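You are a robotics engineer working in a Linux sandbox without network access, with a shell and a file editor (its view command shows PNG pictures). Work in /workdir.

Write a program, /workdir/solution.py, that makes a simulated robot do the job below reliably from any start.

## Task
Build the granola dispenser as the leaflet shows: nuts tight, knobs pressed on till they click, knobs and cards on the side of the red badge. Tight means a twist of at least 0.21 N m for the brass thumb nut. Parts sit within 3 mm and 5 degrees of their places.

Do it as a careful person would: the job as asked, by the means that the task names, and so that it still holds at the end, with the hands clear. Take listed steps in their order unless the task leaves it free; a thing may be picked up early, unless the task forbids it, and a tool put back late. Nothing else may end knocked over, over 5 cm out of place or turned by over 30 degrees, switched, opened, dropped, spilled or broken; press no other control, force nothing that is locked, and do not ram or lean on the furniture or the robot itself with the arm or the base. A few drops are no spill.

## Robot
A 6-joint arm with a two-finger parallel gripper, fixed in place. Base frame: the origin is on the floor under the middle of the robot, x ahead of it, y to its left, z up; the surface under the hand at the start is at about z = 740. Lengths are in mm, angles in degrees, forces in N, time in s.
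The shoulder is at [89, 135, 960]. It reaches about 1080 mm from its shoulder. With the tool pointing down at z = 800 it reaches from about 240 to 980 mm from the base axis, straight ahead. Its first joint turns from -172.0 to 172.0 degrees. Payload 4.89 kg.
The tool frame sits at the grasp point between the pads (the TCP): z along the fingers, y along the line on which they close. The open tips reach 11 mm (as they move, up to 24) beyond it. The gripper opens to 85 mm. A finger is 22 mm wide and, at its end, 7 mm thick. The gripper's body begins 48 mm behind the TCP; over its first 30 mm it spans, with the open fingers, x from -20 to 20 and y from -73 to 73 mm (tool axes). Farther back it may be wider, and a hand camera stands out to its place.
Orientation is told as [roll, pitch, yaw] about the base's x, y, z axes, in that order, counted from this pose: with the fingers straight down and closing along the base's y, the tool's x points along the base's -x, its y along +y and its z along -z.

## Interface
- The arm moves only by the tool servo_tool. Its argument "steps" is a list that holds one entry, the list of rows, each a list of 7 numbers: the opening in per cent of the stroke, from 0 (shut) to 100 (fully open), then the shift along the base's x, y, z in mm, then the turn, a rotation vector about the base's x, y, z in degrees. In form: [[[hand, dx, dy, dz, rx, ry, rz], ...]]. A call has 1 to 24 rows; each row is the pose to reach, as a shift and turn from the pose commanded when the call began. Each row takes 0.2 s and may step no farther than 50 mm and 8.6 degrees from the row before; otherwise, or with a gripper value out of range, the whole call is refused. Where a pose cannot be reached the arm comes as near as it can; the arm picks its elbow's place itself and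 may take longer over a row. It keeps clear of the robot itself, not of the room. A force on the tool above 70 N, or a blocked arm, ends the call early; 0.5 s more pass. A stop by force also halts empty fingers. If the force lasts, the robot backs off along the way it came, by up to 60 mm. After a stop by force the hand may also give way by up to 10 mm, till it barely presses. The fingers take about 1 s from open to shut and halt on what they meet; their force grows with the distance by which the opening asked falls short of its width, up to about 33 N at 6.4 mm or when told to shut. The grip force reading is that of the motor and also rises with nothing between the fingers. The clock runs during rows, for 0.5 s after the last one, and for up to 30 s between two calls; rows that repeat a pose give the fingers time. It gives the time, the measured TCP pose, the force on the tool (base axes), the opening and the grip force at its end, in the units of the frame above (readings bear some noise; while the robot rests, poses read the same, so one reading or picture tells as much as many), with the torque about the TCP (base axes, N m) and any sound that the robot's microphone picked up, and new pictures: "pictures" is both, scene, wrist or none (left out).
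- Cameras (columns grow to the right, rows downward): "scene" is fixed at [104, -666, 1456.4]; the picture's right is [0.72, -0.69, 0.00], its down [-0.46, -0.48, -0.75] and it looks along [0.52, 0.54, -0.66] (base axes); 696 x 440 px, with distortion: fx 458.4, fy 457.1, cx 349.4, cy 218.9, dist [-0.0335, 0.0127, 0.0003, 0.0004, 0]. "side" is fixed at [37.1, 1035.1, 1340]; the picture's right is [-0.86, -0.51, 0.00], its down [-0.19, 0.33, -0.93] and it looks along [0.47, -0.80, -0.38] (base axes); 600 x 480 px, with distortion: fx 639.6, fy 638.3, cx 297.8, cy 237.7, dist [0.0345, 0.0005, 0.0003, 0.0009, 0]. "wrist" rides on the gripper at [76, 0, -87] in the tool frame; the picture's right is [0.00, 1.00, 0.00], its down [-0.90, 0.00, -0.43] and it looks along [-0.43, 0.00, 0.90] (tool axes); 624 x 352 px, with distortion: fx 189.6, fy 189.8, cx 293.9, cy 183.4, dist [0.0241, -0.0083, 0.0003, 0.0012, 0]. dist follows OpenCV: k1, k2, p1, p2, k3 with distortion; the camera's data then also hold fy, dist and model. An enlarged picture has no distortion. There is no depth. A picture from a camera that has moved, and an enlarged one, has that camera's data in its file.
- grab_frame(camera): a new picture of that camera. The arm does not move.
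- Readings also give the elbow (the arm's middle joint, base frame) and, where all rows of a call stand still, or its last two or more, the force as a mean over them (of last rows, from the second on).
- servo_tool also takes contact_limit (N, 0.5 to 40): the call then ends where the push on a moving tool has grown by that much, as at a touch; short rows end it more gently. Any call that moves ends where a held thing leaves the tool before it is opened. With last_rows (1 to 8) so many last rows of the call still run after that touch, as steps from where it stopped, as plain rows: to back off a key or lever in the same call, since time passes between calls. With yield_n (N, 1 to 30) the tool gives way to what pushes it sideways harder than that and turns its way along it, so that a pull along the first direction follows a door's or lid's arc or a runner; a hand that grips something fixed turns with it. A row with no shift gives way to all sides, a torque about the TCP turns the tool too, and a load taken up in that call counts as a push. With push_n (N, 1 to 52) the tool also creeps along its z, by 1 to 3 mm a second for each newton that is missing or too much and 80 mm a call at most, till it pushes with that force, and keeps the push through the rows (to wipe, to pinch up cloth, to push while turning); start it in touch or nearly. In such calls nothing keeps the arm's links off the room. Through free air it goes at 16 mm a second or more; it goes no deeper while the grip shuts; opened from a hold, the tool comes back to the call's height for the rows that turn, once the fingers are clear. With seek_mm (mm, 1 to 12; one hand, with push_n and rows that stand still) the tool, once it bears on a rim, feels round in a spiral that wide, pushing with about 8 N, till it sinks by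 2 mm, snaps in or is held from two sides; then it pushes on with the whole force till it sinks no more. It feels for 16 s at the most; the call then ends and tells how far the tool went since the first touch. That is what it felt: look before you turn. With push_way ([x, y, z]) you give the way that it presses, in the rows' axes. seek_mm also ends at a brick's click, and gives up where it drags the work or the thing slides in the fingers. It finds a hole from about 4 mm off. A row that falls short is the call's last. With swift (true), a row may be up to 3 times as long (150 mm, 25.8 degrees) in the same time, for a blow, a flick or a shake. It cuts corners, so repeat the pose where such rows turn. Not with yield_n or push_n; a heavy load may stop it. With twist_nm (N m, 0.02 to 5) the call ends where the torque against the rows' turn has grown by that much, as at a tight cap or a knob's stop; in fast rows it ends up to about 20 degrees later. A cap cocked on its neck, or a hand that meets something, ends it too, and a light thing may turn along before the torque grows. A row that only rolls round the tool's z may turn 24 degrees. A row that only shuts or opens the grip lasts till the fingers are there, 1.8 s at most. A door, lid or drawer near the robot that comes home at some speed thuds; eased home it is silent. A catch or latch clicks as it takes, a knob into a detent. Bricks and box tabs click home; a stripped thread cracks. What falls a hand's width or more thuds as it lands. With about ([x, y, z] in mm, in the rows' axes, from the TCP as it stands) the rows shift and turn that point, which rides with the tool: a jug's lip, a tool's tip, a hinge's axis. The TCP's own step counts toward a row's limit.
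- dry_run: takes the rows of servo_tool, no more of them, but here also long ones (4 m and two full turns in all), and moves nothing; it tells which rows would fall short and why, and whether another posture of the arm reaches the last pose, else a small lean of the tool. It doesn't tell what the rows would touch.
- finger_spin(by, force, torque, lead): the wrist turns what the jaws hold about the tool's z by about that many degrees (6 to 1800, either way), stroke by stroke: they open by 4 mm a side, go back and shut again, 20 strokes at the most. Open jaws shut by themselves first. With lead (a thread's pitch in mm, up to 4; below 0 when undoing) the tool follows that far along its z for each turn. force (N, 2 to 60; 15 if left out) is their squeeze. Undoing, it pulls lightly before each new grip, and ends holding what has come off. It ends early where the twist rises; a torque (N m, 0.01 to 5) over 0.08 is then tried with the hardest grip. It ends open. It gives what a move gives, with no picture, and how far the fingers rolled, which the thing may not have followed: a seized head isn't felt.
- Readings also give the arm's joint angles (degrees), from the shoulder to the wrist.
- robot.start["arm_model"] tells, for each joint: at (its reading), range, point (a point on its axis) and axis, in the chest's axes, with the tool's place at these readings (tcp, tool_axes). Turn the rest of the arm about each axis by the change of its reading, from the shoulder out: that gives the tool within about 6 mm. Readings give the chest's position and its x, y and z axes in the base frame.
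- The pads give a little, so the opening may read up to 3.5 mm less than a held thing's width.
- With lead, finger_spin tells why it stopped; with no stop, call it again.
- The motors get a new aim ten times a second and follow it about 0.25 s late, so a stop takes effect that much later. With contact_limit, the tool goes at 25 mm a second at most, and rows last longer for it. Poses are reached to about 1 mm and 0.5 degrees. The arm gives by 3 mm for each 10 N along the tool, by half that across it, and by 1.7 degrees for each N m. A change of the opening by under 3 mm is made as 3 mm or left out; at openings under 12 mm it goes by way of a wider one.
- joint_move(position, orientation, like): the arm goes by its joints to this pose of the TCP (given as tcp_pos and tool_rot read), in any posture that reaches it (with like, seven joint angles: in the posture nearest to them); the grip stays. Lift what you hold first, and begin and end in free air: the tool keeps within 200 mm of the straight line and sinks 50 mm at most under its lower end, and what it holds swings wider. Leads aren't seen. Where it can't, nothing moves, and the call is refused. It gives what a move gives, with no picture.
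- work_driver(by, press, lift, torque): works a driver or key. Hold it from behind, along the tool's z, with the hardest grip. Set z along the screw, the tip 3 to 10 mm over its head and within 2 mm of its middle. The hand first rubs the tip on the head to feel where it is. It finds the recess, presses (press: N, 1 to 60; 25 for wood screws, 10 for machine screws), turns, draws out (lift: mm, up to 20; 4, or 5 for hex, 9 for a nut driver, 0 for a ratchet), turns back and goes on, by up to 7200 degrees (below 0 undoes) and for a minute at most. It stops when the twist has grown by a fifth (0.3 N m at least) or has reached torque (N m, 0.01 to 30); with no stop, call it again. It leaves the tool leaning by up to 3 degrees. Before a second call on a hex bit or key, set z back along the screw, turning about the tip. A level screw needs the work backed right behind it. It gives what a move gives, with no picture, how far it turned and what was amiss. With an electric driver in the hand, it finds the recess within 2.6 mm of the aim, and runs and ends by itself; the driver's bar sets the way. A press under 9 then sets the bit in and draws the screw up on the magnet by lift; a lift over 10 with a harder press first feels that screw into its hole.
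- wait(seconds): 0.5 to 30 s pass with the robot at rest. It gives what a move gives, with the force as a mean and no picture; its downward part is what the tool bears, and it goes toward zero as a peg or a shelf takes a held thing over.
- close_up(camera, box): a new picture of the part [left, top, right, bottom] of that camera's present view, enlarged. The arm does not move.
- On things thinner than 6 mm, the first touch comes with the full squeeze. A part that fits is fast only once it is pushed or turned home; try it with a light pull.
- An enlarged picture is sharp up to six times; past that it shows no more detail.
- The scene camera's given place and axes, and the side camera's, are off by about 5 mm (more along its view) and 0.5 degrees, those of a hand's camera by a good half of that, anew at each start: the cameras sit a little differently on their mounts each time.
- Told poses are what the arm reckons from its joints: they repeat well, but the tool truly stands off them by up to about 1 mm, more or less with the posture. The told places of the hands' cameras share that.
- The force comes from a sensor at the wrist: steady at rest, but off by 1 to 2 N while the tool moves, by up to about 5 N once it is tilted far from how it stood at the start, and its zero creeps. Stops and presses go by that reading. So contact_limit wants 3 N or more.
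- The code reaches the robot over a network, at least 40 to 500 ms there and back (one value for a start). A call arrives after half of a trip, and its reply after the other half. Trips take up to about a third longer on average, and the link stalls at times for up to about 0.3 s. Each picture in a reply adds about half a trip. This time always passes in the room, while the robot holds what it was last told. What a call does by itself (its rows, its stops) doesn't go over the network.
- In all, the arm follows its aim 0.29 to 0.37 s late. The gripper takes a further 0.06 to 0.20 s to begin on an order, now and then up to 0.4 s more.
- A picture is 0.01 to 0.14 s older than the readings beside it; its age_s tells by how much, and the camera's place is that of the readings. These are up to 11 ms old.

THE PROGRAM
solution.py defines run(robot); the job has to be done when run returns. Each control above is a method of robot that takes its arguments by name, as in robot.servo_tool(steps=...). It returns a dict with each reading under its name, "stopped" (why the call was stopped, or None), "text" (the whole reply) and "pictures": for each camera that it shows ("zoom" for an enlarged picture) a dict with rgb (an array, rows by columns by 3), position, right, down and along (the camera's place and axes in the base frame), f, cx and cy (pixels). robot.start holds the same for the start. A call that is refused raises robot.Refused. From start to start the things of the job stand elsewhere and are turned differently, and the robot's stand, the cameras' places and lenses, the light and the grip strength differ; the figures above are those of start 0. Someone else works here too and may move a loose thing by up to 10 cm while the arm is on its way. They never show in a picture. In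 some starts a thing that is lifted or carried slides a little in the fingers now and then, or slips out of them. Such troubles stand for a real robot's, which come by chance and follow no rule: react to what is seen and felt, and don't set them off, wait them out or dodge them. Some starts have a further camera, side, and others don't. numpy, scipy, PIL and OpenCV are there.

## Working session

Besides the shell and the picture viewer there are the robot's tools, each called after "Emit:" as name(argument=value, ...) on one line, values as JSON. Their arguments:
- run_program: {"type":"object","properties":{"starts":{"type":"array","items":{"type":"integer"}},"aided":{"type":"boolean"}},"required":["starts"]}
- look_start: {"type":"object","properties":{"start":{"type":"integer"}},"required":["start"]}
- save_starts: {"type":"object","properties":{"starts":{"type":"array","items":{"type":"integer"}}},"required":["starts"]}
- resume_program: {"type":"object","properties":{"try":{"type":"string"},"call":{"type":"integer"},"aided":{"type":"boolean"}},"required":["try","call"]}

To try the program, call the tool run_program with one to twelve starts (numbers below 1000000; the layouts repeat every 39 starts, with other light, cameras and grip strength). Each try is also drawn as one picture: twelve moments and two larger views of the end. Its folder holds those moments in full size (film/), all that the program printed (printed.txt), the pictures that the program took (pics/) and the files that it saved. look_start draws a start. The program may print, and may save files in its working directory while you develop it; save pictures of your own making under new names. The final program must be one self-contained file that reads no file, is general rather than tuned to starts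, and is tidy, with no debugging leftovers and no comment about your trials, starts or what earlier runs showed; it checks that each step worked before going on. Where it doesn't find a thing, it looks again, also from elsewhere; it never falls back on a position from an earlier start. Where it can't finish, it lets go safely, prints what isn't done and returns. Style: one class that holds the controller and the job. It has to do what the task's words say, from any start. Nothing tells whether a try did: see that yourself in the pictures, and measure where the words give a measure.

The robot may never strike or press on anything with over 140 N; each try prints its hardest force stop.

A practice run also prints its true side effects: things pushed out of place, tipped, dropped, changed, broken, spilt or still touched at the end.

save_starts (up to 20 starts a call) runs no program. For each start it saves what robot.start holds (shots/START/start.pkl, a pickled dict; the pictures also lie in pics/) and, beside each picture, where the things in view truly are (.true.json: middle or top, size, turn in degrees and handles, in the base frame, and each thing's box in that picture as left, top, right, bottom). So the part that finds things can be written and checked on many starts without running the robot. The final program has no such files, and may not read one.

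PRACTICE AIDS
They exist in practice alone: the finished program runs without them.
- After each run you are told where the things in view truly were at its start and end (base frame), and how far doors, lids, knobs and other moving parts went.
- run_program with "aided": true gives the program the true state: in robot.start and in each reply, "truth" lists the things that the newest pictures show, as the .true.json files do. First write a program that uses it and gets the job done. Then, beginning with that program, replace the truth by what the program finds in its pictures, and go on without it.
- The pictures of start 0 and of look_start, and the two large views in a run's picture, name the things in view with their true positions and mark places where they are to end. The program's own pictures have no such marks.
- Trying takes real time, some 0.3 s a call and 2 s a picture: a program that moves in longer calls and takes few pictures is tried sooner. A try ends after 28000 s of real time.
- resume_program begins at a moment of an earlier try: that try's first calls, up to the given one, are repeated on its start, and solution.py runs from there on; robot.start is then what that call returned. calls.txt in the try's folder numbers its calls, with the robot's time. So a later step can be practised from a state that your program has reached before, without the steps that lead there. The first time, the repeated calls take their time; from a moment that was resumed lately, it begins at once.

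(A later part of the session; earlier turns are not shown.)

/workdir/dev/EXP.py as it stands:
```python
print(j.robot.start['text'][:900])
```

```bash
cd /workdir/dev && rm -f RESUME EXP.py && ls && wc -l geo.py parts.py body.py find.py ctl.py job.py dbg.py && cat mk.sh build.py
```

```text
C0.pkl
DROP_
EXP_drop.py
EXP_flip.py
MODE
an.py
body.py
build.py
calib0.py
col.pkl
col.py
ctl.py
dbg.py
dims.py
draw.py
e1.py
e2.py
e3.py
e4.py
fall.py
feas.py
find.py
found.pkl
ft.py
ft2.py
ft3.py
ft4.py
geo.py
hf.py
job.py
leaf.py
leaf2.py
lg.sh
lg2.sh
load.py
mc.py
mk.sh
models.py
mont.py
parts.py
plan.py
rect.py
sd.py
sh2.py
showsave.py
sub.py
sv.py
t1.py
t10.py
t11.py
t12.py
t13.py
t14.py
t2.py
t20.py
t21.py
t22.py
t3.py
t4.py
t5.py
t6.py
t7.py
t8.py
t9.py
tri.py
truth.py
world.pkl
   359 geo.py
   194 parts.py
   216 body.py
   308 find.py
   246 ctl.py
   527 job.py
    62 dbg.py
  1912 total
cd /workdir/dev; python3 build.py geo.py parts.py body.py find.py ctl.py job.py dbg.py
import sys,re
out=''
for f in sys.argv[1:]:
    s=open('/workdir/dev/'+f).read()
    s=re.sub(r'^from (geo|parts|body|ctl|find|job) import \*\n+','',s,flags=re.M)
    out+=('\n' if s.startswith('    ') else '\n\n' if out else '')+s
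open('/workdir/solution.py','w').write(out)
compile(out,'s','exec')
```

```bash
cd /workdir/dev && cat ctl.py
```

```text
from find import *


TABLE = 740.0                   # the table's height until it has been measured
SKY = 110.0                     # all that is loose is lower than this
SURE = 0.52                     # the share of its edges that a thing has to show
FAINT = 0.38                    # the same for a fallen thing, or a clear hopper with the machine behind it
UPRIGHT = 10.0                  # a part that is tilted by more than this has fallen over
PROBES = np.array([0 * X] + [pose(yaw=yaw)[:3, 0] for yaw in range(0, 360, 60)])
SIDESTEPS = [pose(yaw=yaw)[:3, 0] * size for size in (15, 35, 70) for yaw in range(0, 360, 45)]
SLIT_PROBES = [Y * y for y in (0, 0.8, -0.8, 1.6, -1.6, 2.4, -2.4)]
# Turns and the twists to stop at: all are above the 0.21 N m needed, the later ones within reach of a weak grip.
TIGHTENING = (240, 0.3), (1000, 0.3), (1000, 0.3), (300, 0.28), (300, 0.26), (500, 0.25), (1000, 0.24), (1000, 0.24)
ATTEMPTS = 9
SIDES = {-1: 'left ', 0: '', 1: 'right '}
LEANS = (0, 15, -15, 25, -25, 35, -35, 45, -45, 55, -55)


class Trouble(Exception):
    """A step did not work out."""


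class Impasse(Exception):
    """The job can't go on."""


class DispenserBuilder:
    """Drives the arm and builds the granola dispenser."""

    def __init__(self, robot):
        self.robot = robot
        self.arm = arm_of(robot.start['arm_model'], np.array(robot.start['chest position']))
        self.note(robot.start)
        self.aim = self.hand.copy()
        self.opening = self.width
        self.lens = view_of(robot.start['pictures']['wrist'])
        self.mount = inverse(self.hand) @ self.lens.told
        self.correction = np.eye(4)
        self.table = TABLE
        self.things = [thing_of('stranger', pose(860, 0, TABLE), boxes=[(600, 1200, 0, 290, 0, 0)])]
        self.held = self.top = self.plan = None
        self.built, self.blocked = {}, []
        self.rest = self.hand.copy()

    # ------------------------------------------------------------ moving

    def note(self, reply):
        self.hand = shift(reply['tcp_pos'])
        self.hand[:3, :3] = Rotation.from_euler('xyz', reply['tool_rot'], degrees=True).as_matrix()
        self.width, self.force = reply['width'], np.array(reply['ft_force'])
        self.reply = reply
        return reply

    def servo(self, poses, **options):
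        """Sends the hand through these poses; returns why it stopped early, or None."""
        while poses:
            rows = []
            for T in poses[:24]:
                rotvec = rotvec_of(T @ inverse(self.aim))
                if np.linalg.norm(rotvec) > 165:
                    break
                rows.append([self.opening / 0.85, *(T[:3, 3] - self.aim[:3, 3]), *rotvec])
            rows = np.round(rows, 3)
            rows[:, 0] = np.clip(rows[:, 0], 0, 100)
            reply = self.note(self.robot.servo_tool(steps=[rows.tolist()], pictures='none', **options))
            if reply['stopped']:
                log('   stop', 'touch' if 'as was asked' in reply['stopped'] else reply['stopped'], self.force, *heard(reply))  # dev
                self.aim = self.hand.copy()
                if self.held and 'left the tool' in reply['stopped']:
                    self.note(self.robot.wait(seconds=0.5))
                    self.keep_hold(self.look_at(self.held))
                return reply['stopped']
            if heard(reply): log('   heard', heard(reply))  # dev
            self.aim, poses = poses[len(rows) - 1], poses[len(rows):]
        return None

    def ends(self, goal):
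        a, b = coordinates(self.aim), coordinates(goal)
        b[5] = a[5] + wrap(b[5] - a[5])
        return a, b

    def glide(self, poses):
        """A move through free air; the aim learns from where the hand comes to rest."""
        stopped = self.servo(poses + poses[-1:])
        if stopped:
            raise Trouble('the arm was stopped: ' + stopped)
        a, b = self.ends(self.hand)
        self.aim = pose_at(a + (b - a) * (1 if abs(b - a).max() > 2.5 else 0.25))

    def line(self, goal, step=30.0):
        self.glide([pose_at(c) for c in eased(*self.ends(goal), step)])

    def feel(self, goal, limit=4.0):
        """Creeps toward goal; tells whether something was touched on the way."""
        a, b = self.ends(goal)
        count = int(np.clip(max(np.linalg.norm(b[:3] - a[:3]), np.linalg.norm(b[3:] - a[3:])) / 2, 1, 24))
        stopped = self.servo([pose_at(c) for c in np.linspace(a, b, count + 1)[1:]], contact_limit=limit)
        if stopped and "row's line" in stopped:
            way = b[:3] - a[:3]
            self.aim = pose_at(a + (b - a) * ((self.hand[:3, 3] - a[:3]) @ way) / max(way @ way, 1))
        return bool(stopped)

    def set_opening(self, width):
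        self.opening = width
        if self.servo([self.aim]):
            self.servo([self.aim])

    # ------------------------------------------------------------ finding clear ways

    def others(self, *but):
        """The things whose places are known, but for these."""
        return [t for t in self.things if not t.doubtful and not any(t is other for other in but)]

    def obstacles(self, *but):
        return boxes_of(self.others(self.held, *but))

    def room(self, hand, width, boxes, load=None, floor=0.0):
        """Least gaps of the pads, the hand with its load and the arm to the boxes and the table; None if out of reach."""
        arm = posture(self.arm, hand)
        if arm is None:
            return None
        balls = np.vstack([moved_balls(hand, hand_balls(width))] + ([] if load is None else [moved_balls(hand, load)]) + [arm.balls])
        gap = np.minimum(gaps(balls, boxes), balls[:, 2] - balls[:, 3] - self.table - floor)
        return gap[:24].min(), gap[24:-len(arm.balls)].min(), gap[-len(arm.balls):].min()

    def route(self, start, goal, width, load=None, sidesteps=SIDESTEPS):
        """Corners of a clear way from start to goal: aside if need be, up, across above all that is loose, and down."""
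        boxes = self.obstacles()
        a, b = coordinates(start), coordinates(goal)
        ends = [self.room(T, width, boxes, load) for T in (start, goal)]
        if ends[1] is None:
            return None
        need = [min(end) - 1 if end else -np.inf for end in ends]
        arms = [posture(self.arm, T) for T in (start, goal)]
        expected = wrap(b[5] - a[5]) if arms[0] is None else (arms[1].joints - arms[0].joints) @ (1, 0, 0, 0, 0, -1)
        b[5] = a[5] + expected + wrap(b[5] - a[5] - expected)

        def clear(p, q, least, floor=0.0):
            count = 2 + int(np.linalg.norm(q[:3] - p[:3]) / 15 + (np.linalg.norm(q[3:5] - p[3:5]) + abs(q[5] - p[5])) / 8)
            rooms = (self.room(pose_at(c), width, boxes, load, floor) for c in np.linspace(q, p, count)[:-1])
            return least == -np.inf or all(room is not None and min(room) >= least for room in rooms)

        def raised(c, height):
            top = c.copy()
            top[2] = max(height, c[2])
            for _ in range(25):
                if posture(self.arm, pose_at(top)):
                    break
                top[:2] -= 10 * unit(top[:2] - self.arm.root[:2])
            return top

        for least in (20, 8):
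            for height in np.arange(min(a[2], b[2]), self.table + 560, 20):
                over_a, over_b = raised(a, height), raised(b, height)
                middle = raised((over_a + over_b) / 2, height)
                for way in ([over_a, over_b], [over_a, middle, over_b]):
                    if all(clear(p, q, least, SKY - 10) and clear(p, p, least, SKY - 10) for p, q in zip(way, way[1:])) \
                            and clear(a, over_a, min(need[0], 4)) and clear(over_b, b, min(need[1], 4)):
                        return [a] + way + [b]
        for step in sidesteps:
            aside = a + np.r_[step, 0, 0, 0]
            if clear(a, aside, min(need[0], 4)) and clear(aside, raised(aside, a[2] + 150), 4):
                rest = self.route(pose_at(aside), goal, width, load, ())
                return rest and [a] + rest
        return None

    def travel(self, goal, opening=None):
        """Takes the hand, and what it holds, to goal by a clear way."""
        width = self.width if opening is None else max(opening, self.width)
        load = self.held and moved_balls(inverse(self.held.grasp), part_balls(self.held.kind))
        corners = self.route(self.aim, goal, width, load)
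        if corners is None:
            raise Trouble('no clear way for the arm')
        legs = [[pose_at(c) for c in eased(p, q, 30 if self.held else 42)] for p, q in zip(corners, corners[1:]) if abs(q - p).max() > 1e-6]
        if opening is not None and opening != self.opening:
            if self.aim[2, 3] < self.table + 280 and len(legs) > 1:
                self.glide(legs.pop(0))
            self.opening = opening
        self.glide(sum(legs, []) or [goal])

    # ------------------------------------------------------------ looking

    def look(self, points=None):
        """A picture from the hand's camera, enlarged to these points or to the part that the fingers leave free."""
        size = np.array(self.lens.size)
        if points is None:
            middle, half = np.array([self.lens.c[0], size[1] / 4 + 10]), size / 4
        else:
            self.lens.T = self.hand @ self.mount @ self.correction
            pixels = np.clip(project(self.lens, points), 0, size)
            half = size / 2 * np.clip(((np.ptp(pixels, axis=0) + 16) / size).max(), 1 / 6, 1)
            middle = np.clip((pixels.min(0) + pixels.max(0)) / 2, half, size - half)
        box = [int(v) for v in np.r_[middle - half, middle + half]]
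        view = view_of(self.robot.close_up(camera='wrist', box=box)['pictures']['zoom'])
        view.hand, view.fingers = view.T @ inverse(self.mount), hand_faces(self.width)
        view.hand[:3, 3] = self.hand[:3, 3]
        view.told = view.hand @ self.mount
        view.T = view.told @ self.correction
        view.blockers = apply(view.hand, view.fingers)
        if self.held:
            self.held.T = view.hand @ inverse(self.held.grasp)
        return view

    def look_at(self, *things):
        if self.held:
            self.held.T = self.hand @ inverse(self.held.grasp)
        return self.look(np.vstack([points_of(thing) for thing in things]))

    def screen(self, view, thing):
        """Tells the view what may hide this thing."""
        near = [t for t in self.others(thing) if t.shape and apart(t.T, thing.T) < 170 and (t.kind, thing.kind) != ('stand', 'stud')]
        view.blockers = np.concatenate([apply(view.hand, view.fingers)] + [apply(t.T, t.shape.faces) for t in near])
        return view

    def measure(self, thing, views, reach=3.0, free=None):
        """Corrects the place of a thing from these views; tells whether they show it there."""
        views, fallen = [self.screen(view, thing) for view in views], tilt_of(thing.T) > UPRIGHT and not thing.built
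        turns = fallen or KINDS[thing.kind].period and not (thing.kind == 'wheel' and thing.built)
        T, score = (fit_lying if fallen else fit)(thing.shape, thing.T, views, reach, free or (FLAT if turns else (0, 1)))
        log('   measure', thing.kind, 'moved', fmt(inverse(thing.T) @ T), round(score, 2), keep=views and (thing.shape, views[-1], T))  # dev
        seen = score >= (FAINT if fallen or thing.kind == 'hopper' and thing.built else SURE)
        if seen:
            thing.T = T
        return seen

    def vantage(self, point, height, yaw=0.0, tilt=0.0):
        """A pose from which the camera sees the point from that height, as nearly from above as the arm allows."""
        inward = np.cross(unit((point - self.arm.root) * (1, 1, 0)), Z)
        boxes = self.obstacles()
        for rise, slant in itertools.product((0, 60, 130), range(0, 50, 4)):
            hand = (shift(point) @ turn(inward * slant) @ pose(yaw=yaw) @ turn(Y * tilt)
                    @ pose(z=(height + rise) / np.cos(np.radians(slant))) @ turn(Y * 5) @ shift(-self.mount[:3, 3]))
            room = self.room(hand, self.width, boxes, floor=SKY - 10)
            if room and min(room) > 20 and posture(self.arm, hand).joints[2] > 25:
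                return hand
        return None

    def scan(self, sights, points=None):
        """Pictures from all of these vantages (point, height, yaw, tilt) that the arm can get to."""
        views = []
        for sight in sights:
            hand = self.vantage(*sight)
            if hand is not None and self.route(self.aim, hand, self.width) is not None:
                self.travel(hand, 0)
                views.append(self.look(points))
        return views
```

```bash
cd /workdir/dev && sed -n 1,290p job.py
```

```text
    # ------------------------------------------------------------ finding the kit

    @property
    def corner(self):
        return np.array([*PLAN_CORNER, self.table])

    def all(self, name):
        return [thing for thing in self.things if thing.kind == name]

    def sweep(self, aside=0.0):
        """Pictures of all the table that the arm can reach, row by row."""
        rows = [[(x + aside / 2, y + aside) for y in (range(600, -601, -300), range(-450, 451, 300))[row % 2]]
                for row, x in enumerate(range(340, 1000, 160))]
        return self.scan([(np.array([*point, self.table]), 450) for point in sum(rows, [])])

    def survey(self):
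        """Finds the table, the kit's parts, the leaflet and whatever else stands about."""
        views = []
        for aside in (0, 110):
            views += self.sweep(aside)
            masks = bare_masks(views)
            bare = seen_bare(views, masks, plan_points(self.corner, PLAN_SIZE))
            self.top = table_top(bare)
            found = detect(views, {name: count for name, (count, _) in KIT.items()}, self.corner, grown(self.top, 15))
            missing = [name for name, (count, _) in KIT.items() for _ in range(count - sum(t.kind == name for t in found))]
            if not missing:
                break
        if 'stand' in missing or 'bridge' in missing:
            raise Trouble('not found: ' + ', '.join(missing))
        stand = next(thing for thing in found if thing.kind == 'stand')
        found += find_leaflet(bare | covered(found, self.corner, PLAN_SIZE, 4), self.corner, stand.T[:3, 3])
        found += strangers(views, masks, self.top & ~bare & ~covered(found, self.corner, PLAN_SIZE, 18), self.corner)
        found += [thing_of(name, stand.T, doubtful=True) for name in missing]
        self.things = found + [thing_of('card', stand.T, slot=slot, side=side, colour=colour)
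                               for slot, side, colour in zip(SLOTS, (-1, 1), (ORANGE, TEAL))]
        self.sort_cards()
        log('found', [(t.kind, *t.T[:2, 3].round(), round(yaw_of(t.T))) for t in found], missing)  # dev
        return views

    def calibrate(self):
        """Learns how the camera truly sits on the hand, and the table's height, by seeing the bridge from all sides."""
        bridge, = self.all('bridge')
        sights = [(0, 0, 380), (0, 30, 270), (0, -25, 270), (90, 0, 270), (170, 0, 270), (0, 0, 250), (-90, 0, 270)]
        views = self.scan([(bridge.T[:3, 3], height, yaw, tilt) for yaw, tilt, height in sights], points_of(bridge))
        if len(views) < 5:
            return False
        T, correction = calibration(bridge.shape, bridge.T, views)
        log('calibration', fmt(T), fmt(correction), np.array([fit(bridge.shape, T, [view], 1.0)[1] for view in views]))  # dev
        if min(fit(bridge.shape, T, [view], 1.0)[1] for view in views) < SURE:
            return False
        for thing in self.things:
            thing.T = pose(z=T[2, 3] - self.table) @ thing.T
        self.correction, self.table, bridge.T = correction, T[2, 3], pose(*T[:3, 3], yaw_of(T))
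        return True

    def prepare(self):
        """Finds everything, calibrates the camera and corrects the places that were found before that."""
        for _ in range(3):
            views = self.survey()
            if self.calibrate():
                break
        else:
            raise Trouble('the camera could not be calibrated')
        for view in views:
            view.T = view.told @ self.correction
        for thing in self.others():
            if thing.kind in KIT and thing.kind != 'bridge':
                T, score = fit(thing.shape, thing.T, showing(views, thing.T[:3, 3]), 8, FLAT if KINDS[thing.kind].period else (0, 1))
                thing.T = T if score > 0.3 else thing.T
        self.sort_cards()
        self.built['stand', 0], = self.all('stand')

    def locate_stand(self, yaw):
        """Measures the stand by its two studs, each from close above."""
        stand = self.built['stand', 0]
        studs = [thing_of('stud', stand.T @ pose(side * STUD_X)) for side in (-1, 1)]
        seen = all(self.measure(stud, self.scan([(apply(stud.T, Z * STUD_TOP), 140, yaw)], points_of(stud)), 4) for stud in studs)
        left, right = (stud.T[:3, 3] for stud in studs)
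        log('   studs apart', np.linalg.norm(right - left))  # dev
        if not seen or abs(np.linalg.norm(right - left) - 2 * STUD_X) > 2:
            stand.doubtful = True
            raise Trouble('the stand is not where it was')
        stand.T = pose(*(left + right) / 2, np.degrees(np.arctan2(*(right - left)[1::-1])))
        self.built['stud', -1], self.built['stud', 1] = studs

    def sort_cards(self):
        """Keeps the cards that are still in the holder with it."""
        holder, = self.all('holder')
        cards = [card for card in self.all('card') if card.slot is not None]
        holder.shape = holder_shape([card.slot for card in cards])
        for card in cards:
            card.T = holder.T @ card.slot

    # ------------------------------------------------------------ finding what has been moved or has fallen

    def sightings(self, thing, views, centre, radius, levels, hunches=()):
        """Where the views may show the thing within radius of centre, its lowest point so high above the table."""
        low, high = (np.clip((centre[:2] + side * radius - PLAN_CORNER) / CELL, 0, PLAN_SIZE).astype(int) for side in (-1, 1))
        corner, known = self.corner + (*CELL * low, levels[0]), [t for t in self.others(thing) if t.shape]
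        table = (grown(self.top, 15) & ~covered(self.all('easel'), self.corner, PLAN_SIZE, 0))[low[0]:high[0], low[1]:high[1]]
        if not table.size or not views:
            return []
        allowed = np.array([table & (level < 8 or covered(known, corner, table.shape, 30, self.table + level - 12))
                            for level in levels])
        allowed = allowed[:max(1, allowed.any((1, 2)).sum())]
        twins, distinct = [other for other in known if other.kind == thing.kind], []
        for option in lying(thing, [discount(view, known) for view in views], corner, allowed, self.table, hunches):
            if all(np.linalg.norm(middle_of(thing.shape, option.T) - middle_of(thing.shape, other.T)) > 22 for other in twins + distinct):
                distinct.append(option)
        for o in distinct[:3]: log('   sighting', thing.kind, radius, levels, middle_of(thing.shape, o.T), 'tilt %.0f share %.2f colour %.2f merit %.1f' % (tilt_of(o.T), o.share, o.colour, o.merit))  # dev
        return distinct

    def guesses(self, thing, views, likely):
        """Where a lost thing may be: in one of these likely poses, near by, on something else, or anywhere."""
        last = thing.T
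        yield from (T for T in likely if apart(T, last) < 70)
        for radius, levels in ((280, range(0, 16, LAYER)), (130, range(16, 290, LAYER)), (2000, range(0, 4, LAYER))):
            options = self.sightings(thing, views if radius < 2000 else self.sweep(), last[:3, 3], radius, levels)
            yield from (option.T for option in options[:3] if option.merit > 0.5)

    def confirm(self, thing, guess, least=0.64):
        """Looks closely at a guess from several sides; tells whether the thing is there and notes how it lies."""
        middle, size = middle_of(thing.shape, guess), np.linalg.norm(np.ptp(corners_of(thing.shape), axis=0)) / 2
        level = max(0, int(corners_of(thing.shape, guess)[:, 2].min() - self.table) - 8)
        views = self.scan([(middle, 170 + size, yaw, tilt) for yaw, tilt in ((90, 22), (0, 0), (0, 28), (-90, 22))],
                          middle + (size + 25) * np.vstack([np.eye(3), -np.eye(3)]))
        options = self.sightings(thing, views, middle, 30, range(level, level + 28, LAYER), [guess])
        if options: log('   confirm', thing.kind, len(views), fmt(options[0].T), keep=(thing.shape, views[len(views) // 2], options[0].T))  # dev
        best = options and options[0]
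        if not best or best.share + best.colour / 4 < least - 0.14 * (thing.kind == 'hopper') or best.colour < 0.25 or best.merit < 3:
            return False
        thing.T, thing.doubtful = right_way_up(thing.kind, best.T, views, self.table), False
        self.things = [t for t in self.things if t.kind != 'stranger' or apart(t.T, thing.T) > 30]
        if thing.kind == 'card' and in_place(thing, self.all('holder')[0].T @ SLOTS[thing.side > 0]):
            thing.slot = SLOTS[thing.side > 0]
        self.sort_cards()
        return True

    def follow_neighbours(self, thing, views):
        """Finds the loose parts near a lost thing that the views don't show in their places any more."""
        moved = []
        for other in self.others():
            seeing = showing(views, other.T[:3, 3])
            if other.kind in KIT and other.kind != 'stand' and not other.built and len(seeing) > 1 and apart(other.T, thing.T) < 220:
                score = fit_lying(other.shape, other.T, [self.screen(view, other) for view in seeing])[1]
                if score < 0.33: log('   neighbour', other.kind, round(score, 2))  # dev
                moved += [other] * bool(score < 0.33)
        for other in moved:
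            other.doubtful = True
        for other in moved:
            if not any(self.confirm(other, guess) for guess in self.guesses(other, views, [other.T])):
                other.doubtful = False

    def look_for(self, thing):
        """Finds a thing that isn't where it was thought to be, looking again from elsewhere if need be."""
        log('look for', thing.kind, fmt(thing.T))  # dev
        last = np.array([*thing.T[:2, 3], self.table])
        for height, yaw, least in ((380, 0, 0.64), (270, 90, 0.58), (320, -90, 0.54)):
            views = self.scan([(last + (x, y * way, 0), height, yaw) for x, way in ((-140, 1), (0, -1), (140, 1)) for y in (-90, 90)])
            self.follow_neighbours(thing, views)
            if any(self.confirm(thing, guess, least) for guess in self.guesses(thing, views, thing.likely)):
                return
        raise Impasse(f'the {thing.kind} is not to be found')

    # ------------------------------------------------------------ choosing holds

    def comfort(self, hands, width, boxes):
        """A cost for standing at these poses that grows as things come near; infinite if one can't be taken."""
        rooms = []
        for hand in hands:
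            rooms.append(self.room(hand, width, boxes))
            if rooms[-1] is None or min(rooms[-1]) < 0:
                return np.inf
        joints = np.array([posture(self.arm, hand).joints for hand in hands])
        return np.maximum(0, (3, 10, 25) - np.min(rooms, axis=0)) @ (2, 1, 1) + max(0, 28 - joints[:, 2].min()) / 3 + abs(joints[0, 5]) / 50

    def choose(self, part, holds, goals, way_in):
        """The best of these holds with the best of its goals, which the part comes to from way_in; None if none will do."""
        boxes, best, least = self.obstacles(part), None, np.inf
        for hold in sorted(holds, key=lambda hold: hold.cost):
            pick, cost = part.T @ hold.grasp, hold.cost
            if cost < least - 1 and part is not self.held:
                cost += self.comfort([shift(hold.come * d) @ pick for d in (0, 30, 60, hold.hover)], hold.way.opening, boxes)
                cost += 30 * sum(np.linalg.norm((pick - T)[:3, 3]) < 10 and abs(pick[:3, 1] @ T[:3, 1]) > 0.9 for T in self.blocked)
            for goal, more in goals(hold) if cost < least - 1 else ():
                put = goal @ hold.grasp
                total = cost + more + tilt_of(put) / 10
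                if total < least - 1:
                    total += self.comfort([shift(v) @ put for v in (0 * Z, way_in, (*way_in[:2], 70))], hold.way.opening - 2, boxes)
                    if total < least:
                        best, least = Record(**vars(hold), goal=goal, total=total), total
        return best

    def plan_building(self, part, home):
        """A plan to take the part straight to its place; of fallen parts only cards and knobs can have one."""
        if part.kind == 'card' and part.slot is None or part.kind == 'knob' and tilt_of(part.T) > UPRIGHT:
            holds = lying_holds(part)
        else:
            leans = {'nut': (0,), 'knob': (45, 40, 50, 35, 55, -45, 30, 60)}.get(part.kind, LEANS)
            holds = standing_holds(part, leans) if tilt_of(part.T) < UPRIGHT else []
        return self.choose(part, holds, lambda hold: seats(part, home, hold.grasp), home[:3, 2] * (KINDS[part.kind].depth + 30))

    def plan_parking(self, part, holds):
        """A plan to set the part down on a roomy spot of the table, as nearly upright as may be."""
        cells, places = plan_points(self.corner, PLAN_SIZE), []
        free = self.top & ~covered(self.others(part), self.corner, PLAN_SIZE, 0)
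        merit = (np.minimum(CELL * cv2.distanceTransform(np.uint8(free), cv2.DIST_L2, 3), 60 + abs(part_balls(part.kind)[:, :2]).max() * 2)
                 - np.maximum(0, abs(np.linalg.norm((cells - self.arm.root)[..., :2], axis=2) - 560) - 130) / 3
                 - np.linalg.norm(cells - part.T[:3, 3], axis=2) / 30)
        for _ in range(3):
            places.append(cells.reshape(-1, 3)[merit.argmax()])
            merit[np.linalg.norm(cells - places[-1], axis=2) < 60] = -np.inf
        boxes = self.obstacles(part)

        def goals(hold):
            return ((T, cost) for T, cost in parkings(part, places, hold) if gaps(moved_balls(T, part_balls(part.kind)), boxes).min() > 8)
        return self.choose(part, holds, goals, Z * 30)

    # ------------------------------------------------------------ picking up

    def sighted(self, thing, reach):
        """Corrects the thing's place from a new picture; tells whether it is there and faces as was thought."""
        view = self.look_at(thing)
        if not self.measure(thing, [view], reach):
            return False
        self.sort_cards()
        if thing.kind == 'hopper' and tilt_of(thing.T) < UPRIGHT:
            before, thing.T = thing.T, facing('hopper', thing.T, [view])[0]
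            return abs(wrap(yaw_of(thing.T) - yaw_of(before))) < 45
        return True

    def take(self, part, plan):
        """Takes the part up as planned."""
        log('TAKE', part.kind, fmt(part.T), 'lean %.0f -> %.0f' % (tilt_of(part.T @ plan.grasp), tilt_of(plan.goal @ plan.grasp)), 'to tilt %.0f' % tilt_of(plan.goal), plan.goal[:2, 3], 'cost %.1f' % plan.total, 'PARK' * part.parked, 'width', plan.way.width, 't', self.reply['t'])  # dev
        self.plan, mark = plan, part if part.slot is None else self.all('holder')[0]

        def off(distance):
            return shift(plan.come * distance) @ part.T @ plan.grasp

        self.travel(off(plan.hover), plan.way.opening)
        if self.sighted(mark, 7):
            self.line(off(plan.hover))
            if not self.feel(off(plan.near), 5) and self.sighted(mark, 2.5):
                self.line(off(plan.near))
                if not self.feel(off(0), 5) and self.grip(part, plan.way):
                    self.feel(shift(Z * (KINDS[part.kind].depth * (part.kind == 'card') + 12)) @ self.aim, 15)
                    self.line(shift(Z * 30) @ self.aim, 12)
                    return
            self.blocked.append(off(0))
            self.set_opening(plan.way.opening)
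            self.line(shift(plan.come * (plan.hover - (self.aim - off(0))[:3, 3] @ plan.come)) @ self.aim)
        mark.doubtful, mark.parked, mark.likely = True, False, ()
        raise Trouble(f'the {part.kind} could not be picked up')

    def grip(self, part, way):
        """Shuts the fingers on the part and notes how it sits in them; tells whether they have it."""
        card, squeezed = part.kind == 'card', part.kind == 'seal' and way.width > 20
        if card and way.width > 20 and self.feel(shift(Z * -4) @ self.aim, 3):
            self.line(shift(Z * 0.9) @ self.aim)
        self.set_opening(way.width - 7 if squeezed else 0)
        log('   grip', self.width, self.reply['finger_force'], self.force)  # dev
        if squeezed:
            part.shape = placed(part.shape, way.T @ np.diag([1, self.width / way.width, 1, 1]) @ inverse(way.T))
        elif not -3.6 < self.width - way.width < 1.6 or self.width < 1:
            return False
        view = self.look_at(part)
        self.measure(part, [view], 2.5, (1,) if part.slot is not None else None)
        part.likely, part.slot = [self.plan.goal] * (part.kind != 'knob') + [part.T] * card, None
        part.grasp, part.width, self.held = inverse(part.T) @ view.hand, self.width, part
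        log('   grasp off plan', fmt(inverse(self.plan.grasp) @ part.grasp))  # dev
        part.look, part.clarity = self.seen_in_hand(view, inverse(part.grasp))
        self.sort_cards()
        return True

    def seen_in_hand(self, view, guess, reach=1.5, free=(0, 1, 2, 4, 5)):
        """The held part's pose in the hand's frame as this view shows it, and how well it shows it."""
        pads = pose(z=8 - tip_reach(self.width))
        form = placed(self.held.shape, inverse(pads) @ guess)
        view.blockers = apply(view.hand, view.fingers)
        moved, score = fit(form, view.hand @ pads, [view], reach, free, 1.5 * reach)
        seen = inverse(view.hand) @ moved @ inverse(pads) @ guess
        log('   in hand', fmt(inverse(view.hand @ pads) @ moved), round(score, 2), keep=(self.held.shape, view, view.hand @ seen))  # dev
        return seen, score

    def keep_hold(self, view):
        """Makes sure that the held part is still in the fingers, and follows it if it has slid there."""
        part = self.held
        there = abs(self.width - part.width) < 1.5
        if there and not (part.kind == 'card' and part.width < 20):
            seen, score = self.seen_in_hand(view, part.look)
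```

```bash
cd /workdir/dev && sed -n 291,530p job.py; cat dbg.py
```

```text
            for free in ((0, 2, 4), (0, 2, 5)):
                if score < max(SURE, part.clarity - 0.08):
                    wide = self.seen_in_hand(view, self.seen_in_hand(view, part.look, 9, free)[0])
                    seen, score = wide if wide[1] > score + 0.05 else (seen, score)
            if score >= SURE - 0.1:
                part.grasp, part.look = part.grasp @ part.look @ inverse(seen), seen
            there = score >= SURE + 0.1 or part.kind != 'seal'
        part.T = view.hand @ inverse(part.grasp)
        if not there:
            part.doubtful, part.parked, part.shape, self.held = True, False, KINDS[part.kind].shape, None
            raise Trouble(f'the {part.kind} slipped out of the fingers')

    # ------------------------------------------------------------ putting down

    def line_up(self, support, place):
        """Brings the held part to 4 mm before its way in; returns its pose when home."""
        part, out = self.held, (support.T @ place)[:3, 2]
        depth, measured = KINDS[part.kind].depth, support.kind in ('stand', 'wheel')
        over = shift(out * (depth + 30)) @ support.T @ place @ part.grasp
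        aside = shift(unit(over[:3, 0] * (1, 1, 0)) * 45) @ over
        room = self.room(aside, self.width, self.obstacles(), moved_balls(inverse(part.grasp), part_balls(part.kind)))
        self.travel(aside if not measured and room and min(room) > 8 else over)
        view = self.look_at(part, support)
        self.keep_hold(view)
        if not measured:
            self.measure(support, [view])
        back = shift(support.T[:3, 1] * 4 * (part.kind == 'lid'))
        self.line(back @ shift(out * (depth + 30)) @ support.T @ place @ part.grasp, 15)
        self.feel(back @ shift(out * (depth + 4)) @ support.T @ place @ part.grasp)
        self.keep_hold(self.look_at(part))
        return support.T @ place

    def offset_from(self, home):
        """Where the held part is, in the frame of its pose when home."""
        return (inverse(home) @ self.hand @ inverse(self.held.grasp))[:3, 3]

    def lower(self, home, spread):
        """Feels the held part's way in, following slopes and trying round where it meets a rim; tells whether it is in."""
        part, out = self.held, home[:3, 2]
        depth = KINDS[part.kind].depth
        past = {'card': -0.5, 'knob': 7}.get(part.kind, 2.5)
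        enough = {'card': 12, 'knob': 7}.get(part.kind, np.clip(0.4 * depth, 1.3, 3.5))
        clear = depth + 3
        for probe in SLIT_PROBES if part.kind == 'card' else spread * PROBES:
            self.line(home @ shift(probe + Z * clear) @ part.grasp, 3)
            free = self.force
            for _ in range(4):
                self.feel(home @ shift(probe - Z * past) @ part.grasp)
                log('   short', self.offset_from(home), (self.force - free) @ home[:3, :3])  # dev
                if self.offset_from(home)[2] < enough:
                    return True
                push = (self.force - free) @ home[:3, :3] * (1, 1, 0)
                if np.linalg.norm(push) < 1.2:
                    break
                probe = probe + 0.5 * unit(push)
                self.servo([shift(home[:3, :3] @ unit(push) * 0.5) @ self.aim])
            clear = min(clear, self.offset_from(home)[2] + 3 + 3 * (part.kind == 'knob'))
            self.feel(shift(out * 3) @ self.aim, 10)
        return False

    def bring_home(self, support, place):
        for spread in (1.2, 2.4, 1.6):
            home = self.line_up(support, place)
            if self.lower(home, spread):
                return home
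            self.feel(home @ pose(z=KINDS[self.held.kind].depth + 10) @ self.held.grasp, 10)
        raise Trouble(f'the {self.held.kind} does not go in')

    def let_go(self, out=Z):
        part, self.held = self.held, None
        part.T, part.shape = self.hand @ inverse(part.grasp), KINDS[part.kind].shape
        self.set_opening(self.plan.way.opening)
        self.feel(shift(out * 25) @ self.aim, 6)
        self.line(shift(Z * 45) @ self.aim)

    def put_down(self, goal):
        """Sets the held part down on the table in this pose; from a tilted one it topples and has to be found again."""
        part = self.held
        self.travel(shift(Z * 30) @ goal @ part.grasp)
        self.keep_hold(self.look_at(part))
        self.line(shift(Z * 25) @ goal @ part.grasp)
        self.feel(shift(Z * -6) @ goal @ part.grasp, 3)
        part.doubtful, part.likely = tilt_of(goal) > UPRIGHT or part.kind == 'card', ()
        self.let_go()
        if not part.doubtful:
            part.T = pose(*part.T[:2, 3], self.table, yaw_of(part.T))

    def seat(self, support, place):
        """Lowers the held part into its place and lets go."""
        self.bring_home(support, place)
        self.let_go()

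    def screw_on(self, support, place):
        """Sets the held nut on its stud and turns it tight."""
        nut, home, turned = self.held, self.bring_home(support, place), 0
        self.held = None
        for by, torque in TIGHTENING:
            turned += self.spin(by=by, torque=torque, lead=PITCH)
            tight = 'torque' in (self.reply['stopped'] or '')
            if tight:
                break
            self.feel(home @ pose(z=-min(NUT_TRAVEL, PITCH * turned / 360)) @ self.plan.grasp, 10)
        if tight and turned > 1500:
            self.line(shift(Z * 70) @ self.aim)
            return
        if tight:
            self.spin(by=-(turned + 300), lead=-PITCH)
            self.set_opening(self.plan.way.opening)
        nut.T, nut.doubtful = home, True
        self.line(shift(Z * 70) @ self.aim)
        raise Trouble('the nut did not run down its thread')

    def spin(self, **how):
        """Turns what is between the fingers; returns how far they rolled."""
        reply = self.note(self.robot.finger_spin(force=20, **how))
        log('   spin', self.hand[:3, 3], reply['fingers rolled'], reply['stopped'], reply['moment'])  # dev
        self.aim, self.opening = self.hand.copy(), max(self.width, 36)
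        return reply['fingers rolled']

    def press_on(self, support, place):
        """Presses the held knob on its spindle till it clicks."""
        home = self.bring_home(support, place)
        for limit in (4, 6, 8, 10, None):
            if 'snap' in self.reply['text']:
                break
            if limit is None:
                self.feel(home @ pose(z=KNOB_DEPTH + 10) @ self.held.grasp, 15)
                raise Trouble('the knob did not click')
            self.feel(home @ pose(z=-7) @ self.held.grasp, limit)
            log('   short', self.offset_from(home), self.force)  # dev
        self.feel(home @ self.held.grasp, 5)
        log('   back', self.offset_from(home), self.force)  # dev
        self.let_go(self.hand[:3, 2])

    def fit_in(self, part, plan, support, place):
        """Takes the part as planned, builds it in at that place on its support and makes sure that it is there."""
        spot, fasten = inverse(support.T) @ plan.goal, {'nut': self.screw_on, 'knob': self.press_on}.get(part.kind)
        if support.kind == 'stand':
            self.locate_stand(yaw_of(plan.goal @ plan.grasp))
        if support.kind == 'wheel':
            self.travel(plan.goal @ pose(z=KNOB_DEPTH + 4) @ plan.grasp, plan.way.opening)
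            self.measure(support, [self.look_at(support)], 2.5, (0, 2))
            self.line(shift(Z * 40) @ self.aim @ pose(z=25))
        self.take(part, plan)
        (fasten or self.seat)(support, spot)
        settle_in(part, support.T @ place @ pose(z=-NUT_TRAVEL * (part.kind == 'nut')))
        if not fasten and not self.measure(part, [self.look_at(part)]):
            part.shape, part.built, part.doubtful = KINDS[part.kind].shape, False, True
            raise Trouble(f'the {part.kind} is not seen in its place')

    # ------------------------------------------------------------ the job

    def tidy_up(self):
        """Puts down what is still in the hand after some trouble, and finds what is missing."""
        if self.held:
            self.keep_hold(self.look_at(self.held))
            plan = self.plan_parking(self.held, [Record(way=self.plan.way, grasp=self.held.grasp, cost=0)])
            if plan is None:
                raise Trouble(f'no room to put the {self.held.kind} down')
            self.put_down(plan.goal)
        for thing in self.things:
            if thing.doubtful:
                self.look_for(thing)

    def plan_without(self, part, home, things):
        """A plan to build the part in or else to stand it up in the open, as it would be with these things gone."""
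        kept, self.things = self.things, [t for t in self.things if not any(t is gone for gone in things)]
        ready = part.parked and abs(tilt_of(part.T) - 90 * (part.kind == 'knob')) < UPRIGHT
        plan = self.plan_building(part, home) or (None if ready else self.plan_parking(part, lying_holds(part)))
        self.things = kept
        return plan

    def make_way(self, part, home):
        """Stands the part up where there is room to take it, or else moves a loose part that is in the way."""
        loose = [t for t in self.others(part) if t.kind in KIT and KINDS[t.kind].pinches and not t.built]
        loose.sort(key=lambda thing: min(apart(thing.T, part.T), apart(thing.T, home)))
        thing, plan = part, self.plan_without(part, home, [])
        if plan is None:
            needed = loose[:5] if self.plan_without(part, home, loose[:5]) else []
            for spare in needed[::-1]:
                fewer = [t for t in needed if t is not spare]
                needed = fewer if self.plan_without(part, home, fewer) else needed
            thing, plan = next(((t, plan) for t in needed for plan in [self.plan_parking(t, lying_holds(t))] if plan), (part, None))
        if plan is None:
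            raise Impasse(f'the {part.kind} is out of reach')
        thing.parked = True
        self.take(thing, plan)
        self.put_down(plan.goal)

    def step(self, name, side, on, place):
        """Does one step of the leaflet, or what is needed before it can be done."""
        support, stand = self.built.get((on, side)) or self.built[on, 0], self.built['stand', 0]
        home = support.T @ place
        parts = sorted((part for part in self.all(name) if not part.built and part.side != -side or not side),
                       key=lambda part: -side * (inverse(stand.T) @ part.T)[0, 3])
        parts = [part for part in parts if part.likely or tilt_of(part.T) > UPRIGHT] or parts
        part = parts[0]
        if name in ('nut', 'knob') or not in_place(part, home):
            part, plan = next(((part, plan) for part in parts for plan in [self.plan_building(part, home)] if plan), (part, None))
            if plan is None:
                return self.make_way(part, home)
            self.fit_in(part, plan, support, place)
        else:
            settle_in(part, home)
        self.built[name, side] = part

    def build(self):
        """Goes through the leaflet, trying each step again after trouble."""
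        for name, side, on, place in STEPS:
            if (name, side) not in self.built: checkpoint(self, name, side)  # dev
            for _ in range(ATTEMPTS):
                if (name, side) not in self.built:
                    try:
                        self.tidy_up()
                        self.step(name, side, on, place)
                    except Trouble as trouble:
                        log('TROUBLE', trouble); checkpoint(self, 'tr', CALLS[0], 0)  # dev
                        print(f'While fitting the {name}: {trouble}.')
            if (name, side) not in self.built:
                raise Impasse(f'the {name} could not be fitted')

    def withdraw(self):
        """Lets go of anything still held, after setting it on what is below, and takes the hand away."""
        if self.held:
            while not self.feel(shift(Z * -40) @ self.aim) and self.aim[2, 3] > self.table:
                continue
            self.let_go()
        self.travel(self.rest)

    def run(self):
        for stage in (lambda: (self.prepare(), self.build()), self.withdraw):
            try:
                stage()
            except (Trouble, Impasse, self.robot.Refused) as trouble:
                print(f'Stopped: {trouble}.')
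        undone = [f'{SIDES[side]}{name}' for name, side, _, _ in STEPS if (name, side) not in self.built]
        print('Not done: ' + ', '.join(undone) + '.' if undone else 'The dispenser is built.')
import pickle, os, traceback
np.set_printoptions(precision=2,suppress=True,linewidth=170)
SAVE=[]; CALLS=[0]; LOG=[]
def fmt(T): return '%s r%s'%(T[:3,3],rotvec_of(T))
def heard(r): return [l for l in r['text'].split('\n') if l.startswith('heard')]
def log(*a,keep=None):
    tag=''
    if keep:
        v=Record(**{k:x for k,x in vars(keep[1]).items() if k!='tone'}); v.blockers=np.float32(v.blockers); SAVE.append((keep[0],v,keep[2])); tag=' #%d'%(len(SAVE)-1)
    line='%4d '%CALLS[0]+' '.join(str(x) for x in a).replace('np.float64','')+tag
    LOG.append(line); open('log.txt','a').write(line+'\n')
def checkpoint(j,name,side,say=1):
    d={k:v for k,v in vars(j).items() if k not in('robot','prepare')}; d['reply']={k:v for k,v in j.reply.items() if k!='pictures'}
    pickle.dump((CALLS[0],d),open('ck_%s%d.pkl'%(name,side),'wb')); say and log('checkpoint',name,side)
class Counting:
    def __init__(s,r): s.r=r; s.start=r.start; s.Refused=r.Refused
    def __getattr__(s,n):
        f=getattr(s.r,n)
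        def g(**k):
            CALLS[0]+=1; r=f(**k)
            if 'tcp_pos' in r: open('trace.txt','a').write('%d %s %s %s -> %s %s F%s M%s w%.1f %s %s\n'%(CALLS[0],n,{a:b for a,b in k.items() if a not in('steps','pictures')},('%dx'%len(k['steps'][0])+str(np.array(k['steps'][0][-1]))) if 'steps' in k else '',r['tcp_pos'],r['tool_rot'],r['ft_force'],r['moment'],r['width'],(r['stopped'] or '')[:200],heard(r)))
            return r
        return g
def run(robot):
    robot=Counting(robot); j=None
    try:
        if os.path.exists('/workdir/dev/RESUME'):
            CALLS[0],d=pickle.load(open('/workdir/runs/'+open('/workdir/dev/RESUME').read().strip(),'rb'))
            j=DispenserBuilder.__new__(DispenserBuilder); vars(j).update(d); j.robot=robot
            for t in j.things+list(j.built.values()):
                old=vars(t); vars(t).update(vars(thing_of(t.kind,t.T))|old)
                if old.get('home'): t.built=True
                if t.kind in KIT and not t.built and t.kind!='holder' or t.kind=='card': t.shape=KINDS[t.kind].shape
            for t,side,c in zip(j.all('card'),(-1,1),(ORANGE,TEAL)): t.side,t.colour=side,c
            for k,v in dict(blocked=[],rest=pose(513,40,1083)).items(): vars(j).setdefault(k,v)
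            if os.path.exists('/workdir/dev/EXP.py'): exec(open('/workdir/dev/EXP.py').read(),globals()|dict(j=j))
            else: j.prepare=lambda:0; j.run()
        else:
            j=DispenserBuilder(robot)
            if os.path.exists('/workdir/dev/EXP.py'): exec(open('/workdir/dev/EXP.py').read(),globals()|dict(j=j))
            else: j.run()
    except Exception: log(traceback.format_exc()); print(traceback.format_exc().strip().split('\n')[-1][:200])
    finally:
        pickle.dump(SAVE,open('save.pkl','wb'))
if os.path.exists('/workdir/dev/DROP'):
    import random
    _travel,_glide=DispenserBuilder.travel,DispenserBuilder.glide
    DROP=eval(open('/workdir/dev/DROP').read())
    def travel(s,goal,opening=None):
        p=s.held; s.dropping=False
        if p and not getattr(p,'tested',0):
            p.tested=1; random.seed(int(abs(p.T[:3,3].sum()*1000))+DROP.get('seed',0)); s.dropping=random.random()<DROP.get(p.kind,0)
        _travel(s,goal,opening)
    def glide(s,poses):
        if not getattr(s,'dropping',0): return _glide(s,poses)
        s.dropping=False; k=random.randint(min(2,len(poses)-1),len(poses)-1); rows=[]
        poses=(poses+poses[-1:]*3)[:k+3]
        if len(poses)>24: s.servo(poses[:-24]); poses=poses[-24:]
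        for i,T in enumerate(poses): rows.append([min(100,s.plan.way.opening/0.85) if i>=len(poses)-3 else s.opening/0.85,*(T[:3,3]-s.aim[:3,3]),*rotvec_of(T@inverse(s.aim))])
        s.note(s.robot.servo_tool(steps=[np.round(rows,3).tolist()],pictures='none')); s.aim=s.hand.copy(); s.opening=s.plan.way.opening
        log('DROPPED',s.held.kind,(s.hand@inverse(s.held.grasp))[:3,3]); s.note(s.robot.wait(seconds=0.5)); s.keep_hold(s.look_at(s.held))
    DispenserBuilder.travel,DispenserBuilder.glide=travel,glide
```

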